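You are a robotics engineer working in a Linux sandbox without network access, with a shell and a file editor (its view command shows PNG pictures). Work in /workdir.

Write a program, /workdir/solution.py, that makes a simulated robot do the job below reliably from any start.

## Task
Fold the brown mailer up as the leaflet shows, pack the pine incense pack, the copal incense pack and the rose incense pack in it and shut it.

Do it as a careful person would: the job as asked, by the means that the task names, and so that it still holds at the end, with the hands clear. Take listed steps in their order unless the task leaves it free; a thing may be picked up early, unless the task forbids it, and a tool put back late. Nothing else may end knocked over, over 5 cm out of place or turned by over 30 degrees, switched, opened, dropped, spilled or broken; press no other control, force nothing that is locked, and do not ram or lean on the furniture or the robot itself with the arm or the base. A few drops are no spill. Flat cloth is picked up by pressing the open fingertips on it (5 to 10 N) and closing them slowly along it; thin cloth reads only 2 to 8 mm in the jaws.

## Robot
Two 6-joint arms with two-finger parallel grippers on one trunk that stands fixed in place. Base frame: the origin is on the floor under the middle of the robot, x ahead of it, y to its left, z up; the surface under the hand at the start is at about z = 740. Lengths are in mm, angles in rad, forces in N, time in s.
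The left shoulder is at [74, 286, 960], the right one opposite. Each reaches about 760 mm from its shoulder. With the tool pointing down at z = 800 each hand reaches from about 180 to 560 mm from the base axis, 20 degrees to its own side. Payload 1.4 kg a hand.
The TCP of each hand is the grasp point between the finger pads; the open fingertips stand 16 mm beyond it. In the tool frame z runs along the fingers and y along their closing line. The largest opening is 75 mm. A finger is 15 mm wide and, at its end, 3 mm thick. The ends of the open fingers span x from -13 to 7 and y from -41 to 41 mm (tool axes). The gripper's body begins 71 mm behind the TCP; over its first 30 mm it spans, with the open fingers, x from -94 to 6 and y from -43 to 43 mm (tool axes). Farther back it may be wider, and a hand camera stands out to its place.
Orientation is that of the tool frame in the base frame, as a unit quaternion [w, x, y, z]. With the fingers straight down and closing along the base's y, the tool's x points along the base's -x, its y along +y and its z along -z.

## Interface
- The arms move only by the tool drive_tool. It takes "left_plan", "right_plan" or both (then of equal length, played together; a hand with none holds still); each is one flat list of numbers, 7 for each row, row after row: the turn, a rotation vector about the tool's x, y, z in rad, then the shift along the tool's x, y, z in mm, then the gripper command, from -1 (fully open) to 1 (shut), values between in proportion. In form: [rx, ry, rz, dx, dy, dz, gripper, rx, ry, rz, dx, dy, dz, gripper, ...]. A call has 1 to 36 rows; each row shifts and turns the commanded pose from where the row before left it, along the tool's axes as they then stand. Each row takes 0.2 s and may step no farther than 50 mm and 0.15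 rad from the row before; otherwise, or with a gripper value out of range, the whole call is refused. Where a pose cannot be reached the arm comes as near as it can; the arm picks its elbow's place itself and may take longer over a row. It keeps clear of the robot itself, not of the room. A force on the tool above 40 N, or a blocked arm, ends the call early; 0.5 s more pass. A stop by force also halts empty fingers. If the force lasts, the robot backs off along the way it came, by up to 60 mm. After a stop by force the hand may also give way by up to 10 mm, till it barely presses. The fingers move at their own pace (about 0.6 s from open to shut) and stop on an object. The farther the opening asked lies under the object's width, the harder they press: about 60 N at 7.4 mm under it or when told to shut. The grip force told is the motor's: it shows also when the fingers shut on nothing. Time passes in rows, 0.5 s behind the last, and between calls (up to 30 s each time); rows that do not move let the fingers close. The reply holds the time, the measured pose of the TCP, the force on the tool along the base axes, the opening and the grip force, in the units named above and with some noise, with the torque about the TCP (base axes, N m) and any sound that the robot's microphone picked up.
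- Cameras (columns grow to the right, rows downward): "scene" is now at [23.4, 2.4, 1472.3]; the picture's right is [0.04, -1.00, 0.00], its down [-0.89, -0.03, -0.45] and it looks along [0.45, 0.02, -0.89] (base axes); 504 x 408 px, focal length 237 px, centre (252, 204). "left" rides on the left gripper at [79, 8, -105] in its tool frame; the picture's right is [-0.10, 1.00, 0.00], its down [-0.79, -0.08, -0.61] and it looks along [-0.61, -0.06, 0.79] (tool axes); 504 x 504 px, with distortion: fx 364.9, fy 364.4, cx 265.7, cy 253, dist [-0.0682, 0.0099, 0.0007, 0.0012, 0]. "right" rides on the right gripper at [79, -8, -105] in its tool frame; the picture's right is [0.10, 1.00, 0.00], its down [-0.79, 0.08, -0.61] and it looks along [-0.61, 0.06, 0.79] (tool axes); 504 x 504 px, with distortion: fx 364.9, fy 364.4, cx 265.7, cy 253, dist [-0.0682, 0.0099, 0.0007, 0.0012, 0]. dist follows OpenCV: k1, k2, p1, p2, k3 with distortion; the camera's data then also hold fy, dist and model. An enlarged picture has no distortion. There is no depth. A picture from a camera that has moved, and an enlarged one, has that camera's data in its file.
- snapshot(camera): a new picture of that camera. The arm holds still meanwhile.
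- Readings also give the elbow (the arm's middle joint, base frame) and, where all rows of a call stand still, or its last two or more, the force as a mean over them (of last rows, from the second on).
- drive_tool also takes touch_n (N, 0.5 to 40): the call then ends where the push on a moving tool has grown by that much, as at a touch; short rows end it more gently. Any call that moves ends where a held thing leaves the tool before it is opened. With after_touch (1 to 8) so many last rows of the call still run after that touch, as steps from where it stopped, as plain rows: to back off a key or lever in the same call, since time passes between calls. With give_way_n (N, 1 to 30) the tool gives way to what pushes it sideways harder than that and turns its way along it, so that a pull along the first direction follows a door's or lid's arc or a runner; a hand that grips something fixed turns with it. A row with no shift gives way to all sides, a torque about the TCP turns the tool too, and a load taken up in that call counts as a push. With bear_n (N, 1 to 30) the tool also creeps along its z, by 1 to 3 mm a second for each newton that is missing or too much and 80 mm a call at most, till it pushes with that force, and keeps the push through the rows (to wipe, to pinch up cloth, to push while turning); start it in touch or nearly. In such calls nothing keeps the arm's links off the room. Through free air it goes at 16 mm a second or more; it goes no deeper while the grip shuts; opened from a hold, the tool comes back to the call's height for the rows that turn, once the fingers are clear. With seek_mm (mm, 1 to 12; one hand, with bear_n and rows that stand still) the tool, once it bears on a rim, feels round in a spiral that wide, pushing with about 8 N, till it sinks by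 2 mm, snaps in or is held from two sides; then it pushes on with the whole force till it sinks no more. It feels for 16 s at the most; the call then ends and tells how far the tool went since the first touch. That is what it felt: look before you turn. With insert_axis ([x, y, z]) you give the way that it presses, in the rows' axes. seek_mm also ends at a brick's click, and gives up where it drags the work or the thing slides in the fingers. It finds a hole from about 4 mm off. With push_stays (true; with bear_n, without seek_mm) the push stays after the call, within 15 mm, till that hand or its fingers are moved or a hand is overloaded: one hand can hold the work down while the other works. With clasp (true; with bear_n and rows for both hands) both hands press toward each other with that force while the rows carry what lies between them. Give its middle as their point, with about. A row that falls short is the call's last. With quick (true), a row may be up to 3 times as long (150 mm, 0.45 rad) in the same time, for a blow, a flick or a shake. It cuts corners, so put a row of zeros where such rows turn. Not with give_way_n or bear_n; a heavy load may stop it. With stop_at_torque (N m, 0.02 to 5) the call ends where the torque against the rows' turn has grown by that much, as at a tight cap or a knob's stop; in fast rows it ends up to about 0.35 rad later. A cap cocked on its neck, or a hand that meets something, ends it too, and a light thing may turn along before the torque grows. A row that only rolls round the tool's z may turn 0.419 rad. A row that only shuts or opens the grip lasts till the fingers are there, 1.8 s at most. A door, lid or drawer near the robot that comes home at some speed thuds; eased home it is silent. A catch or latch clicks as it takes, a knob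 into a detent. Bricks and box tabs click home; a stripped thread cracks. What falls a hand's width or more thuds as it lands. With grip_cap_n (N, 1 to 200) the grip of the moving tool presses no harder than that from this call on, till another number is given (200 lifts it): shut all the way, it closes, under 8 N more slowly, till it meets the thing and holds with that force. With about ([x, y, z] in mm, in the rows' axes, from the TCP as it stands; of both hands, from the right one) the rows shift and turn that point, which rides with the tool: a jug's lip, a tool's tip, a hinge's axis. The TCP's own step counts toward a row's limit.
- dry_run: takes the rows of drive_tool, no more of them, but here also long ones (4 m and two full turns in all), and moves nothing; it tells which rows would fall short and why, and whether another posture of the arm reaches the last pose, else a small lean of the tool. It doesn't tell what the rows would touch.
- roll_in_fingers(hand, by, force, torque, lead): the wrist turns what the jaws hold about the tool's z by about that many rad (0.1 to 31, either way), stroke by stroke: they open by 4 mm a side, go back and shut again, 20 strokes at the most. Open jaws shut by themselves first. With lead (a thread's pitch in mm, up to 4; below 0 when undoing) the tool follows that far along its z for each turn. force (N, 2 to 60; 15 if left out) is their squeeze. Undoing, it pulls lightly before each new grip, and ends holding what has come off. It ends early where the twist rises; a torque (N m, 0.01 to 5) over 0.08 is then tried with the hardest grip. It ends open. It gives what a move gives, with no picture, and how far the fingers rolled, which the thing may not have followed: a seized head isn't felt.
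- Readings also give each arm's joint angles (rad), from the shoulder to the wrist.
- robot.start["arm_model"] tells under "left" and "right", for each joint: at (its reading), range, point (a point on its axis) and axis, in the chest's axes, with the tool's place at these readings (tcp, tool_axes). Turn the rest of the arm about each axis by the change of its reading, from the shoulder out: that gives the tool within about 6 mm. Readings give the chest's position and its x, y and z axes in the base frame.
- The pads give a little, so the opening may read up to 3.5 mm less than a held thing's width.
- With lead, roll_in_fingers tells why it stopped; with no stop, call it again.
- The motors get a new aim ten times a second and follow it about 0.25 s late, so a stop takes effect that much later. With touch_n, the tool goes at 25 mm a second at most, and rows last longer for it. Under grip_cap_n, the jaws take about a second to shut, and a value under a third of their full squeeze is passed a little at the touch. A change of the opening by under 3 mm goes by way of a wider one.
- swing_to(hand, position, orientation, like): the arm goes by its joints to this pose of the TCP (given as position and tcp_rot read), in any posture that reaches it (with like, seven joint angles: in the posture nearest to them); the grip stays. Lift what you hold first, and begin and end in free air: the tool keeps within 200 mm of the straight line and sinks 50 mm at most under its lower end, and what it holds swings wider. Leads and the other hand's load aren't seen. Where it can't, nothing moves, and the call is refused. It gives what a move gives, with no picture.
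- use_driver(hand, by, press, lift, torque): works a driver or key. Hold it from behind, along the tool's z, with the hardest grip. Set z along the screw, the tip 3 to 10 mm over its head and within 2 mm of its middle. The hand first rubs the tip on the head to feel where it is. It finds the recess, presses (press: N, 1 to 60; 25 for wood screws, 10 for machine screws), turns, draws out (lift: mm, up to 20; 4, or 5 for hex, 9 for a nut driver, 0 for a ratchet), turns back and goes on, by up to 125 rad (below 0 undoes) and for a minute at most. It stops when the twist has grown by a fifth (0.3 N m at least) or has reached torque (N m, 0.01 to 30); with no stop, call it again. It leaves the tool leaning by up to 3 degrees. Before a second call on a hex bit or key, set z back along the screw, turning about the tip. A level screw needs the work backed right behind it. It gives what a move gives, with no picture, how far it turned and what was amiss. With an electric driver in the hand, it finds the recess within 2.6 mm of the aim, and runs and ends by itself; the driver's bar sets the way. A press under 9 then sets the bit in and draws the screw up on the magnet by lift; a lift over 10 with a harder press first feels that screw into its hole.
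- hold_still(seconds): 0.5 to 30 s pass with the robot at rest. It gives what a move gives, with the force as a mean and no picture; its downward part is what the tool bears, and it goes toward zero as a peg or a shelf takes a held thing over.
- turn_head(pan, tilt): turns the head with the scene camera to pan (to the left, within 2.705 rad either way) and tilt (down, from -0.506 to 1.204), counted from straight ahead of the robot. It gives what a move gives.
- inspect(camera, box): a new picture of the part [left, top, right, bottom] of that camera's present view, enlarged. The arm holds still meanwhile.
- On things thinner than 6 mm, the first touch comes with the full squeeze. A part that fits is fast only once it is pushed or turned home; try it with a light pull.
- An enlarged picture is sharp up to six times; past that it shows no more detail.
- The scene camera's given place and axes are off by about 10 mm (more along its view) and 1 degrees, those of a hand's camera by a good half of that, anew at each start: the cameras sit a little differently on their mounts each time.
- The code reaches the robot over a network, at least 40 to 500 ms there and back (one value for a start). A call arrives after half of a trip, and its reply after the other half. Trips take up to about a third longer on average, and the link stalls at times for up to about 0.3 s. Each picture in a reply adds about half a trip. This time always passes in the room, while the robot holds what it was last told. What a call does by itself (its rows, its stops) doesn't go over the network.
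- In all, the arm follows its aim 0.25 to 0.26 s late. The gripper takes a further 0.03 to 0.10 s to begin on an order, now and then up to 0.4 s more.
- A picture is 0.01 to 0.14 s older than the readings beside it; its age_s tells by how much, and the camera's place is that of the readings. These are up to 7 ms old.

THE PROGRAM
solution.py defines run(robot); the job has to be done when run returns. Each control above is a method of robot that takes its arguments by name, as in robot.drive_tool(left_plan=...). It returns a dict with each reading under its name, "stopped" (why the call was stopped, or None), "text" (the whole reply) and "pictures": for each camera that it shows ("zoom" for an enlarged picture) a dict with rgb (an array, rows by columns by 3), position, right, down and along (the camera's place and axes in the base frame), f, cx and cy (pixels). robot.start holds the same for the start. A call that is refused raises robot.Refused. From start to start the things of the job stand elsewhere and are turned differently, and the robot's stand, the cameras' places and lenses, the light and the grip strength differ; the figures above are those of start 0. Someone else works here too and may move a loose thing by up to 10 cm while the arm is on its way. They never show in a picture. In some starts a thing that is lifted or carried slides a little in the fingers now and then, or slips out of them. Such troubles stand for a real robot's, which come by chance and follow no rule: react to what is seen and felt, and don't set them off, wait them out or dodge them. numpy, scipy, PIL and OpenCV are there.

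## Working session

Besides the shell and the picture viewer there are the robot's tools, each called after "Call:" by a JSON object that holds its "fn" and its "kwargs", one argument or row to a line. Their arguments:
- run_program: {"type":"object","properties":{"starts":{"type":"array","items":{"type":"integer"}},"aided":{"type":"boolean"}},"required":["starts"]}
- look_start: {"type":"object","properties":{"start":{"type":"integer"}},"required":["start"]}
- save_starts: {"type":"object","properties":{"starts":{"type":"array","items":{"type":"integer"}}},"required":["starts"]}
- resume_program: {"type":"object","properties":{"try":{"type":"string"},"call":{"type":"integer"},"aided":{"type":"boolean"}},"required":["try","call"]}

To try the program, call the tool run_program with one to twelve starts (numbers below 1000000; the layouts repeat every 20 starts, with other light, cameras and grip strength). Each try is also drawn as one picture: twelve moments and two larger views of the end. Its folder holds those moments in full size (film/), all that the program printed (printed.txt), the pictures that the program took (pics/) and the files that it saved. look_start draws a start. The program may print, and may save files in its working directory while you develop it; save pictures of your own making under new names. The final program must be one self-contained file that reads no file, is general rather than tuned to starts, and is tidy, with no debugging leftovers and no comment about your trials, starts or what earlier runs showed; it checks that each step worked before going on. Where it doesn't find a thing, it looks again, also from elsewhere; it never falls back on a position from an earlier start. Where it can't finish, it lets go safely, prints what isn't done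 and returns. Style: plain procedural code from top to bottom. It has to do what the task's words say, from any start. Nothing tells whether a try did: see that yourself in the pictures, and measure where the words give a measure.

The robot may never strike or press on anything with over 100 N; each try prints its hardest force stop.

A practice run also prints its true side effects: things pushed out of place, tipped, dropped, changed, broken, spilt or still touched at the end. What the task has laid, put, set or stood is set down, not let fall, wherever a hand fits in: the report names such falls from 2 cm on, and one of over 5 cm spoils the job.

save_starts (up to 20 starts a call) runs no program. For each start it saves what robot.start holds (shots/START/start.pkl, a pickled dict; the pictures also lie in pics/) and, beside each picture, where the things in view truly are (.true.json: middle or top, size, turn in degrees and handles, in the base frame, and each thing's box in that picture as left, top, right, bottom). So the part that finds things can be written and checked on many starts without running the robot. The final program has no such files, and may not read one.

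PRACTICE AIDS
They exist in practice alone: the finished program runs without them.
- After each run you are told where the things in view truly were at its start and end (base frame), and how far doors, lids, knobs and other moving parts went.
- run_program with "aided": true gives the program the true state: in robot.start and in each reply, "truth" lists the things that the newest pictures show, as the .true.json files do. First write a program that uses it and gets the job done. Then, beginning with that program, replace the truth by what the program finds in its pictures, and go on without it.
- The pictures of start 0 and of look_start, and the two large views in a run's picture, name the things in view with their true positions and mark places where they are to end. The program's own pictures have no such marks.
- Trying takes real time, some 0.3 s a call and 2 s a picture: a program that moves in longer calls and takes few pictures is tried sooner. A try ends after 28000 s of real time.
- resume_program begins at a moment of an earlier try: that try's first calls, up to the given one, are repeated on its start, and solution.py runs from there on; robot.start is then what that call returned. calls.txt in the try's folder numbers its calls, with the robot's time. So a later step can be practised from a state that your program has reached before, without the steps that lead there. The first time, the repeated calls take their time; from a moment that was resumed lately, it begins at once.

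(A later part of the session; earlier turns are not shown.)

```bash
cd /workdir && wc -l src/*.py && cat src/c_arm.py && cat src/i_shut.py
```

```text
   141 src/a_math.py
   235 src/b_see.py
   282 src/c_arm.py
    83 src/d_cal.py
   143 src/dev.py
   162 src/e_track.py
   472 src/f_fold.py
   116 src/g_packsee.py
   231 src/h_pack.py
   170 src/i_shut.py
   260 src/j_job.py
  2295 total

# ---------------------------------------------------------------- where the arms truly are
# An arm's calibration: joint offsets [0:6], sag of joints 2 to 5 [6:10], turn [10:13] and shift [13:16]
# of its foot, turn [16:19] and shift [19:22] of its camera on the mount.

CALIBRATION_SPREAD = np.r_[[0.05] * 6, 0.003, 0.004, 0.015, 0.015, 0.01, 0.01, 0.03, 20, 20, 5, [0.012] * 3, [6] * 3]
FINGER_CORNER = vec(6.0, 1.5, 15.5)


def camera_mount(hand):
    s = SIDE[hand]
    along = unit((-0.609, -0.0595 * s, 0.791))
    right = unit(np.cross((0, 0, -1), along) * (1, 1, 0))
    return vec(79, 8 * s, -105), np.c_[right, np.cross(along, right), along]


def joint_errors(hand, cal, q):
    return cal[:6] + np.r_[0, cal[6:10] * weight_torques(hand, q)[1:5], 0]


def true_pose(hand, cal, p, R):
    """The TCP's true pose for a pose as the motors read it."""
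    q = joints_for(hand, p, R)
    p, R = tool_at(hand, q + joint_errors(hand, cal, q))
    foot = rot(cal[10:13])
    return foot @ (p - shoulder(hand)) + shoulder(hand) + cal[13:16], foot @ R


def motor_pose(hand, cal, p, R):
    """The pose to command so that the TCP truly is at p, R."""
    foot = rot(cal[10:13])
    q = joints_for(hand, foot.T @ (p - shoulder(hand) - cal[13:16]) + shoulder(hand), foot.T @ R)
    return tool_at(hand, q - joint_errors(hand, cal, q - joint_errors(hand, cal, q)))


def true_mount(hand, cal):
    place, axes = camera_mount(hand)
    return place + cal[19:22], rot(cal[16:19]) @ axes


def true_view(hand, cal, view):
    """A hand camera's view with the camera where it truly is."""
    place, axes = camera_mount(hand)
    R = view["R"] @ axes.T
    R = rot(rotvec(R))
    p, R = true_pose(hand, cal, view["p"] - R @ place, R)
    place, axes = true_mount(hand, cal)
    return dict(view, p=p + R @ place, R=R @ axes)


def fingertip_pixels(views):
    """The two open fingertips, from pictures that show them before changing backgrounds."""
    bright = np.percentile([v["rgb"][..., 0] for v in views], 85, axis=0).astype(np.float32)
    ground = np.percentile(bright[120:260, 150:380], 70)
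    level = (ground + np.median(bright[bright < 0.55 * ground])) / 2
    tips = []
    for left, right in ((90, 265), (275, 470)):
        dark = cv2.resize(bright[:, left:right], None, fx=4, fy=4, interpolation=cv2.INTER_CUBIC) < level
        _, labels = cv2.connectedComponents(dark.astype(np.uint8))
        rows, columns = np.nonzero(labels == np.bincount(labels[1000:][dark[1000:]]).argmax())
        top = rows.min()
        tips.append(((columns[(rows >= top + 6) & (rows <= top + 12)].mean() + 0.5) / 4 + left - 0.5, top / 4 - 0.5))
    return np.array(tips)


def sighting(view, box, edges, x):
    """A camera pose measured on the blank, with the weights that its accuracy deserves."""
    seen = shifted(view, x)
    steps = np.diag([1e-4] * 3 + [0.03] * 3)
    base = edge_misses(seen, box, edges)
    slope = np.array([(edge_misses(shifted(seen, s), box, edges) - base) / s.max() for s in steps]).T
    spread = np.linalg.inv(slope.T @ slope / 0.6 ** 2) + np.diag([0.002] * 3 + [0.6] * 3) ** 2
    return seen["p"], seen["R"], np.linalg.cholesky(np.linalg.inv(spread)).T


def fit_arm(hand, cal, sightings, tips=None):
    """Calibration that explains the sightings [(view as read, place, axes, weights)] and the fingertips."""
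    corners = np.array([FINGER_CORNER * (1, s, 1) + (0, 37.5 * s, 0) for s in (-1, 1)])

    def misses(cal):
        out = [cal / CALIBRATION_SPREAD]
        for view, p, R, weights in sightings:
            model = true_view(hand, cal, view)
            out.append(weights @ np.r_[rotvec(model["R"] @ R.T), model["p"] - p])
        if tips is not None:
            p, R = true_mount(hand, cal)
            out.append((project(dict(sightings[0][0], p=p, R=R), corners) - tips).ravel() / 0.4)
        return np.concatenate(out)

    fit = least_squares(misses, cal, x_scale=CALIBRATION_SPREAD, loss="soft_l1", f_scale=2.5, max_nfev=15)
    return fit.x, fit.fun[22:]


# ---------------------------------------------------------------- moving
# A goal for a hand is (fingertip point, tool axes, opening, force that the tips exert), truly, in the room.

ROW_TIME = 0.2
JOINT_STIFFNESS = vec(80, 80, 80, 13, 13, 13)
NO_FORCE = np.zeros(3)


class Failed(Exception):
    """A step that could not be done."""


class Stopped(Failed):
    """A move that the robot has cut short."""


def new_rig(robot):
    rig = {"robot": robot, "read": robot.start, "head": view_of(robot.start["pictures"]["scene"]),
           "scene": np.zeros(6), "cal": {h: np.zeros(22) for h in SIDE}, "goal": {}, "aim": {}, "trim": {},
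           "box": vec(300, 0, 0), "folds": dict(FLAT), "clicks": 0, "packs": []}
    for hand in SIDE:
        restart_from_here(rig, hand, 75.0)
    return rig


def read_pose(rig, hand):
    w, x, y, z = rig["read"][hand + "_tcp_rot"]
    return np.array(rig["read"][hand + "_position"], float), Rotation.from_quat((x, y, z, w)).as_matrix()


def tip_pose(rig, hand):
    """Where the fingertips are now."""
    p, R = true_pose(hand, rig["cal"][hand], *read_pose(rig, hand))
    return p + R @ TIP, R


def restart_from_here(rig, hand, gap):
    rig["aim"][hand], rig["trim"][hand] = read_pose(rig, hand), np.zeros(3)
    rig["goal"][hand] = (*tip_pose(rig, hand), gap, NO_FORCE)


def command_for(rig, hand, goal):
    """The pose to command for a goal: the soft joints are led ahead by what the force bends them."""
    tip, R, _, force = goal
    p, R = motor_pose(hand, rig["cal"][hand], tip - R @ TIP, R)
    if not force.any():
        return p, R
    q = joints_for(hand, p, R)
    torque = [np.cross(p + R @ TIP - t - L @ point, force) @ L @ axis / 1000
              for (L, t), point, axis in zip(links_at(hand, q), JOINT_POINT, JOINT_AXIS)]
    return tool_at(hand, q + torque / JOINT_STIFFNESS)


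def between(a, b, share):
    return (a[0] + (b[0] - a[0]) * share, a[1] @ rot(rotvec(a[1].T @ b[1]) * share),
            a[2] + (b[2] - a[2]) * share, a[3] + (b[3] - a[3]) * share)


def rows_needed(a, b, speed):
    way = np.linalg.norm(b[0] - a[0]) + 3 * np.linalg.norm(b[3] - a[3])
    return max(1, int(np.ceil(max(way / min(speed * ROW_TIME, 42),
                                  np.linalg.norm(rotvec(a[1].T @ b[1])) / min(speed / 700, 0.135),
                                  abs(b[2] - a[2]) / min(speed * ROW_TIME * 2, 25)) - 1e-6)))


def within_reach(hand, p, R):
    """A pose that the joints allow: the fingertips stay where they are asked, the hand leans if it must."""
    q, low, high = joints_for(hand, p, R), np.maximum(JOINT_LOW, (-9, -9, 0.3, -9, -9, -9)) + 0.02, JOINT_HIGH - 0.02
    if ((q >= low) & (q <= high)).all():
        return p, R

    def misses(q):
        at, axes = tool_at(hand, q)
        return np.r_[at + axes @ TIP - p - R @ TIP, 25 * rotvec(axes @ R.T)]

    return tool_at(hand, least_squares(misses, np.clip(q, low + 1e-3, high - 1e-3), bounds=(low, high), max_nfev=20).x)


def aim_for(rig, hand, goal):
    p, R = command_for(rig, hand, goal)
    return *within_reach(hand, p + rig["trim"][hand], R), goal[2], NO_FORCE


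def reachable(hand, goal, margin=0.1, clear=16):
    return reach_margin(hand, goal[0] - goal[1] @ TIP, goal[1]) > margin and room_margin(*goal[:2]) > clear


def plan_for(rig, hand, steps):
    rows = []
    for goal, (p, R, gap, _) in steps:
        p0, R0 = rig["aim"][hand]
        rows += [*rotvec(R0.T @ R), *R0.T @ (p - p0), np.clip(1 - gap / 37.5, -1, 1)]
        rig["aim"][hand], rig["goal"][hand] = (p, R), goal
    return [float(x) for x in rows]


def steps_for(rig, speed, paths):
    """Each hand's path cut into rows: the goal and the pose to command for it."""
    steps = {hand: [(rig["goal"][hand], (*rig["aim"][hand], rig["goal"][hand][2], NO_FORCE))] for hand in paths}
    for k in range(max(len(path) for path in paths.values())):
        legs = {hand: (steps[hand][-1][0], path[min(k, len(path) - 1)]) for hand, path in paths.items()}
        count = max(rows_needed(a, b, speed) for a, b in legs.values())
        for i in range(count):
            goals = {hand: between(a, b, (i + 1) / count) for hand, (a, b) in legs.items()}
            aims = {hand: (steps[hand][-1][1], aim_for(rig, hand, goal)) for hand, goal in goals.items()}
            parts = int(max(max(np.linalg.norm(b[0] - a[0]) / 49, np.linalg.norm(rotvec(a[1].T @ b[1])) / 0.148)
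                            for a, b in aims.values())) + 1
            for hand, (a, b) in aims.items():
                steps[hand] += [(goals[hand], between(a, b, (j + 1) / parts)) for j in range(parts)]
    return {hand: rows[1:] for hand, rows in steps.items()}


def drive(rig, speed=120.0, pause=0, cap=None, again=True, **paths):
    """Lead one or both hands through lists of goals, in step, at no more than speed (mm/s).

    After one stop by force, which a brisk touch can cause, or one row that falls a little short, the rest of the way is tried."""
    steps = {hand: rows + rows[-1:] * pause for hand, rows in steps_for(rig, speed, paths).items()}
    count = min(len(rows) for rows in steps.values())
    for first in range(0, count, 36):
        plans = {hand + "_plan": plan_for(rig, hand, rows[first:first + 36]) for hand, rows in steps.items()}
        rig["read"] = rig["robot"].drive_tool(**plans, **({"grip_cap_n": cap} if cap else {}))
        rig["clicks"] += "heard: click" in rig["read"]["text"]
        stop = rig["read"]["stopped"] or "".join(re.findall("out of reach.*", rig["read"]["text"]))
        if stop:
            row = re.search(r"row (\d+)", stop)
            done = min(first + int(row.group(1)) if row else count, count) - 1
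            rest = {hand: [rig["goal"][hand]] for hand in SIDE}
            for hand, rows in steps.items():
                rig["goal"][hand], rig["aim"][hand] = rows[done][0], rows[done][1][:2]
                rest[hand] = [goal for goal, _ in rows[done:]]
            if rig["read"]["stopped"]:
                for hand in paths if "left the tool" in stop else SIDE:
                    trim = rig["trim"][hand]
                    restart_from_here(rig, hand, rig["goal"][hand][2])
                    rig["trim"][hand] = trim
            if "left the tool" in stop:
                return drive(rig, speed, again=again, **{hand: rest[hand] for hand in paths})
            if again and "passed its limit" in stop:
                return drive(rig, speed / 2, pause, cap, False, **rest)
            short = re.search(r"short by ([\d.]+) mm and ([\d.]+) rad", stop)
            if again and short and float(short.group(1)) < 8 and float(short.group(2)) < 0.08:
                return drive(rig, speed, pause, cap, False, **{hand: rest[hand][1:] or rest[hand] for hand in paths})
            raise Stopped(stop)


def grip(rig, hand, gap, cap=200):
    """Move the fingers alone, pressing no harder than cap (N); gives the opening."""
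    tip, R, _, force = rig["goal"][hand]
    rig["goal"][hand] = tip, R, gap, force
    drive(rig, cap=cap, pause=1, **{hand: [rig["goal"][hand]]})
    return rig["read"][hand + "_opening"]


def travel(rig, speed=220.0, pause=0, **goals):
    """A long way through free air: the tips go straight, the wrists turn as their joints allow."""
    paths = {}
    for hand, goal in goals.items():
        a, b = (joints_for(hand, g[0] - g[1] @ TIP, g[1]) for g in (rig["goal"][hand], goal))
        steps = [between(rig["goal"][hand], goal, share) + (share,) for share in (1 / 3, 2 / 3)]
        paths[hand] = [(p, tool_at(hand, a + (b - a) * share)[1], gap, NO_FORCE) for p, _, gap, _, share in steps] + [goal]
        rig["trim"][hand] = np.zeros(3)
    drive(rig, speed, pause, **paths)


def settle(rig, *hands):
    """In free air: take up most of what the soft joints leave between goal and reading."""
    for hand in hands:
        rig["trim"][hand] = rig["trim"][hand] + 0.6 * np.clip(rig["goal"][hand][0] - tip_pose(rig, hand)[0], -12, 12)
    drive(rig, **{hand: [rig["goal"][hand]] for hand in hands})


def look(rig, hand):
    return true_view(hand, rig["cal"][hand], view_of(rig["robot"].snapshot(camera=hand)["pictures"][hand]))


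def look_down(rig, centre, half_width):
    """An enlarged view from the head of the place around a point."""
    whole = shifted(rig["head"], rig["scene"])
    x, y = project(whole, np.asarray(centre, float))
    w = half_width * whole["f"][0] / ((centre - whole["p"]) @ whole["R"][:, 2])
    w = min(w, 250)
    x, y = np.clip(x, w, 504 - w), np.clip(y, 0.81 * w, 408 - 0.81 * w)
    reply = rig["robot"].inspect(camera="scene", box=[int(x - w), int(y - 0.81 * w), int(x + w), int(y + 0.81 * w)])
    return shifted(view_of(reply["pictures"]["zoom"]), rig["scene"])


def park_pose(hand, wider=0):
    return vec(290 - wider, (430 + wider) * SIDE[hand], 960), rz(-30 * SIDE[hand]) @ DOWN, 75.0, NO_FORCE



# ---------------------------------------------------------------- shutting the lid

def press_side(rig, side):
    """Shut fingertips press a side wall's top home again after the ears have lifted it."""
    def goal_at(press):
        return box_goal(rig, mirrored(side, (-8, 108.5, 74)), ry(-14) @ leaning(side, 3, 90, 90), 0.0, vec(0, 0, -press))

    travel(rig, **{side: lifted(goal_at(0), 90)})
    settle(rig, side)
    drive(rig, 70, pause=1, **{side: [goal_at(0), goal_at(26)]})
    DEBUG("   top", tip_in_box(rig, side), str(live(rig)).replace("t=", "top="))
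    drive(rig, 200, **{side: [goal_at(0), moved(rig, side, goal_at(0), (-10, 10, 30)), moved(rig, side, goal_at(0), (-30, 120, 40))]})


def front_hold(rig, hand, middle, gap):
    """Jaws astride the upper half of the front wall; the hand leans away from the wings and the tuck flap."""
    return box_goal(rig, mirrored(hand, (middle, 45, 40)), ry(-8) @ leaning(hand, 26, 90, 90), gap)


def with_front_held(rig, hand, fold, *args):
    """One hand holds the tray by its front wall while the other folds a flap."""
    over = front_hold(rig, hand, -54, 40.0)
    travel(rig, **{hand: above(over, 105)})
    settle(rig, hand)
    drive(rig, 130, **{hand: [over]})
    if not 1 < grip(rig, hand, 0.0) < 9:
        raise Stopped("the front wall isn't in the jaws")
    rig["hold"] = hand, front_hold(rig, hand, -53, 0.0), 10
    drive(rig, 100, **{hand: [holding(rig, NO_FORCE)]})
    fold(rig, *args)
    free = front_hold(rig, hand, -54, 22.0)
    drive(rig, 110, **{hand: [rig.pop("hold")[1], free, above(free, 88), moved(rig, hand, above(free, 110), (-30, 20, 0))]})


def pushed_forward(rig, angle):
    """The folds as a push on a flap that has turned by this angle takes the play out of the back wall."""
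    share = np.clip(angle / 60, 0, 1)
    return dict(rig["folds"], back=rig["folds"]["back"] + share * (88 - rig["folds"]["back"]), lid=rig["folds"]["lid"] + 3 * share)


def fold_wing(rig, side):
    """One fingertip sweeps the wing round and the jaws pinch it towards the lid, so far that it stays square.

    Then they follow it back, the other fingertip behind the lid, since a wing that snaps back comes to rest too far out."""
    rest = rig["folds"][side + " wing"]

    def goal_at(angle, slack=75.0, clear=0.0, push=0.0):
        out = 2.5 + clear + 1.5 * (cos(angle) > 0)
        ahead = CARD / 2 + 45 * sin(angle) - out * cos(angle)
        gap = np.clip(ahead + slack, 0, 75)
        spot = 170, 102 + 45 * cos(angle) + out * sin(angle), ahead - gap / 2
        tip = on_panel(pushed_forward(rig, 60 if push else angle - rest), "lid", mirrored(side, spot))
        return box_goal(rig, tip, leaning(side, 72, 90, 90), gap, vec(-push, 0, 0))

    start = moved(rig, side, goal_at(min(rest, 80), 80), (20, 0, 0))
    travel(rig, **{side: moved(rig, side, start, (0, 50, 0))})
    settle(rig, side)
    drive(rig, 110, **{side: [start]})
    drive(rig, 90, **{side: [goal_at(angle, 80, -3) for angle in np.arange(rest, 116, 19)] + [goal_at(130, 12)]}); PEEK(rig, 0)
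    drive_held(rig, 50, side, [goal_at(146, 2, push=1), goal_at(165, 0, push=2)])
    grip(rig, side, 0.0, 25)
    DEBUG("   wing", in_box(rig["box"], rig["goal"][side][0]) - tip_in_box(rig, side), rig["read"][side + "_opening"], live(rig))
    drive_held(rig, 60, side, [goal_at(angle, 0, push=push) for angle, push in ((155, 2), (135, 2), (115, 1.5), (100, 0.5))], cap=200)
    DEBUG("   wing back", in_box(rig["box"], rig["goal"][side][0]) - tip_in_box(rig, side), rig["read"][side + "_opening"], live(rig))
    drive(rig, 40, **{side: [goal_at(78, 6, push=0.1)]})
    drive(rig, 200, **{side: [moved(rig, side, rig["goal"][side], (0, 55, 0))]}); PEEK(rig, 0)
    rig["folds"][side + " wing"] = 88.0


def fold_tuck(rig, target=110):
    """Take the tuck flap by its side edge and turn it forwards, drawing the lid back meanwhile so that its crease doesn't give.

    Afterwards the lid takes the back wall upright again."""
    folds = rig["folds"]
    rest, after = folds["tuck"], max(folds["tuck"], set_after(target - 4))

    def goal_at(angle, back, lid=0.0, pull=0.0, gap=0.0, out=0):
        R, t = placing(dict(folds, back=back, lid=lid, tuck=angle), "tuck")
        axes = R @ rz(83 - out / 4) @ frame((-1, 0, 0), (0, 1, 0))
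        return box_goal(rig, R @ (240, 72 + out, CARD / 2) + t, axes, gap, vec(pull, 0, 0))

    found = rest, folds["back"], folds["lid"]
    travel(rig, left=goal_at(*found, gap=56.0, out=90))
    drive(rig, 160, left=[goal_at(*found, gap=56.0, out=50)])
    settle(rig, "left")
    drive(rig, 110, left=[goal_at(*found, gap=56.0)])
    if not 1 < grip(rig, "left", 0.0) < 9:
        raise Stopped("the tuck flap isn't in the jaws")
    for angles in np.array_split(np.linspace(rest, target, 9), 3):
        drive_held(rig, 80, "left", [goal_at(angle, 80, 0, 2.5 * angle / target) for angle in angles], pause=1)
        DEBUG("   tuck", in_box(rig["box"], rig["goal"]["left"][0]) - tip_in_box(rig, "left"), rig["read"]["left_opening"], live(rig))
    drive_held(rig, 120, "left", [goal_at(80, 80, 0, 1), goal_at(after, 82)])
    drive_held(rig, 60, "left", [goal_at(after, 91, 6, -2)], pause=1)
    DEBUG("   upright", in_box(rig["box"], rig["goal"]["left"][0]) - tip_in_box(rig, "left"), rig["read"]["left_opening"], live(rig))
    drive_held(rig, 60, "left", [goal_at(after, 91, 2)])
    grip(rig, "left", 30.0)
    drive(rig, 160, left=[goal_at(after, 91, 2, gap=30.0, out=60)]); PEEK(rig, 0)
    folds.update(tuck=after, back=90.0, lid=0.0)


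def cradle_goal(rig, hand, lid, tuck, on_tuck, pitch, gap, backwards=0.0, press=0.0):
    """Jaws astride the ridge between lid and tuck flap, one fingertip on each."""
    folds, across = dict(rig["folds"], back=90.0, lid=lid, tuck=tuck), ry(-pitch)[:, 0]
    front = on_panel(folds, "tuck", (210.6 + on_tuck, 0, 0))
    face = panel_directions(folds, "lid")[1]
    gap = gap or (on_panel(folds, "lid", (160, 0, 0)) - front) @ face / (across @ face)
    return box_goal(rig, front + across * gap / 2, ry(-pitch) @ leaning(hand, 0, 90, 90), gap, vec(backwards, 0, -press))


def lid_goal(rig, hand, lid, pitch, press, gap):
    """Open jaws whose far fingertip bears on the lid."""
    touch = on_panel(dict(rig["folds"], back=90.0, lid=lid), "lid", (178, 0, 0))
    return box_goal(rig, touch - ry(-pitch)[:, 0] * gap / 2, ry(-pitch) @ leaning(hand, 0, 90, 90), gap,
                    vec(-0.7 * cos(lid), 0, -1) * press)


# The way down: the folds of lid and tuck flap, the near fingertip's distance from their crease, the hand's lean,
# its opening (0: both fingertips touch) and its push (backwards, downwards).
CRADLE = ((8, 66, 52, 18, 66.0, 0, 0), (14, 82, 53, 14, 66.0, 0, 1), (17, 98, 53, 14, 66.0, 0, 2.5), (20, 111, 52, 14.5, 0, 0.6, 4.5),
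          (25, 116, 52, 18, 0, 0.8, 5), (31, 116, 52, 21, 0, 1, 5.2), (37, 116, 51, 26, 0, 1, 5.4), (43, 116, 50, 30, 0, 1.2, 5.6),
          (49, 116, 47, 33, 0, 1.2, 5.8), (55, 115, 43, 35, 0, 1, 5.8), (61, 113, 39, 35, 0, 0.5, 5.8))


def lower_lid(rig):
    """One hand's jaws bend the tuck flap in and bring the lid down, so that the flap goes in behind the front wall.

    What the soft arm lacks after a step is added to the next. If a wing stands out a little, the other hand guides it."""
    wings = {side: rig["folds"][side + " wing"] for side in SIDE}
    guide = "right" if wings["right"] < min(wings["left"], 88) else "left"
    hand = OTHER[guide]

    def beside(out):
        return box_goal(rig, mirrored(guide, (14, out if wings[guide] < 88 else 190, 93)), leaning(guide, 68, 100, 90), 0.0)

    start = cradle_goal(rig, hand, 0, 42, 50, 22, 66.0)
    travel(rig, **{hand: lifted(start, 240), guide: beside(150)})
    drive(rig, 120, **{hand: [start], guide: [beside(125)]})
    settle(rig, hand, guide)
    settled, extra = rig["trim"][hand], np.zeros(3)
    for step in CRADLE:
        rig["trim"][hand] = settled + extra
        out = np.interp(step[0], (8, 14, 17, 20, 27, 36, 60), (116, 106, 102, 102, 104, 125, 190))
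        drive(rig, 60, **{hand: [cradle_goal(rig, hand, *step)], guide: [beside(out)]})
        DEBUG("   cradle", step[:2], tip_in_box(rig, hand) - in_box(rig["box"], rig["goal"][hand][0]), rig["read"][hand + "_opening"], live(rig))
        if step[0] >= 20:
            extra = np.clip(extra + rig["goal"][hand][0] - tip_pose(rig, hand)[0], (-12, -4, -12), (12, 4, 12))
    for step in ((64, 20, 6, 48.0), (68, 4, 6, 60.0), (74, -4, 6, 75.0), (84, -6, 9, 75.0), (90, -6, 16, 75.0)):
        extra = extra * (0.5, 0.5, 1)
        rig["trim"][hand] = settled + extra
        drive(rig, 60, **{hand: [lid_goal(rig, hand, *step)]})
        DEBUG("   lid", step[0], tip_in_box(rig, hand) - in_box(rig["box"], rig["goal"][hand][0]), live(rig))
    drive(rig, 100, **{hand: [lifted(rig["goal"][hand], 130)]}); PEEK(rig, 0)


def press_front(rig):
    """The tuck flap has pushed the front wall out: one hand holds the lid down, the other pushes the wall upright again."""
    def pusher(u, force=0):
        return box_goal(rig, (u, -4, 56), leaning("right", 40, 160, 80), 0.0, vec(force, 0, -0.3 * force))

    hold_down(rig, "left", (8, 2), leaning("left", 25, 80, 90), 22, level=77)
    travel(rig, right=lifted(pusher(-80), 100))
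    drive(rig, 140, right=[pusher(-76)])
    settle(rig, "right")
    drive_held(rig, 50, "right", [pusher(-58, 2), pusher(-51, 11)], pause=2)
    DEBUG("   front", tip_in_box(rig, "right"), tip_in_box(rig, "left"), live(rig))
    drive_held(rig, 30, "right", [pusher(-58)])
    drive(rig, 160, right=[pusher(-80), lifted(pusher(-85), 110)])
    let_go(rig, 130); PEEK(rig, 0)
```

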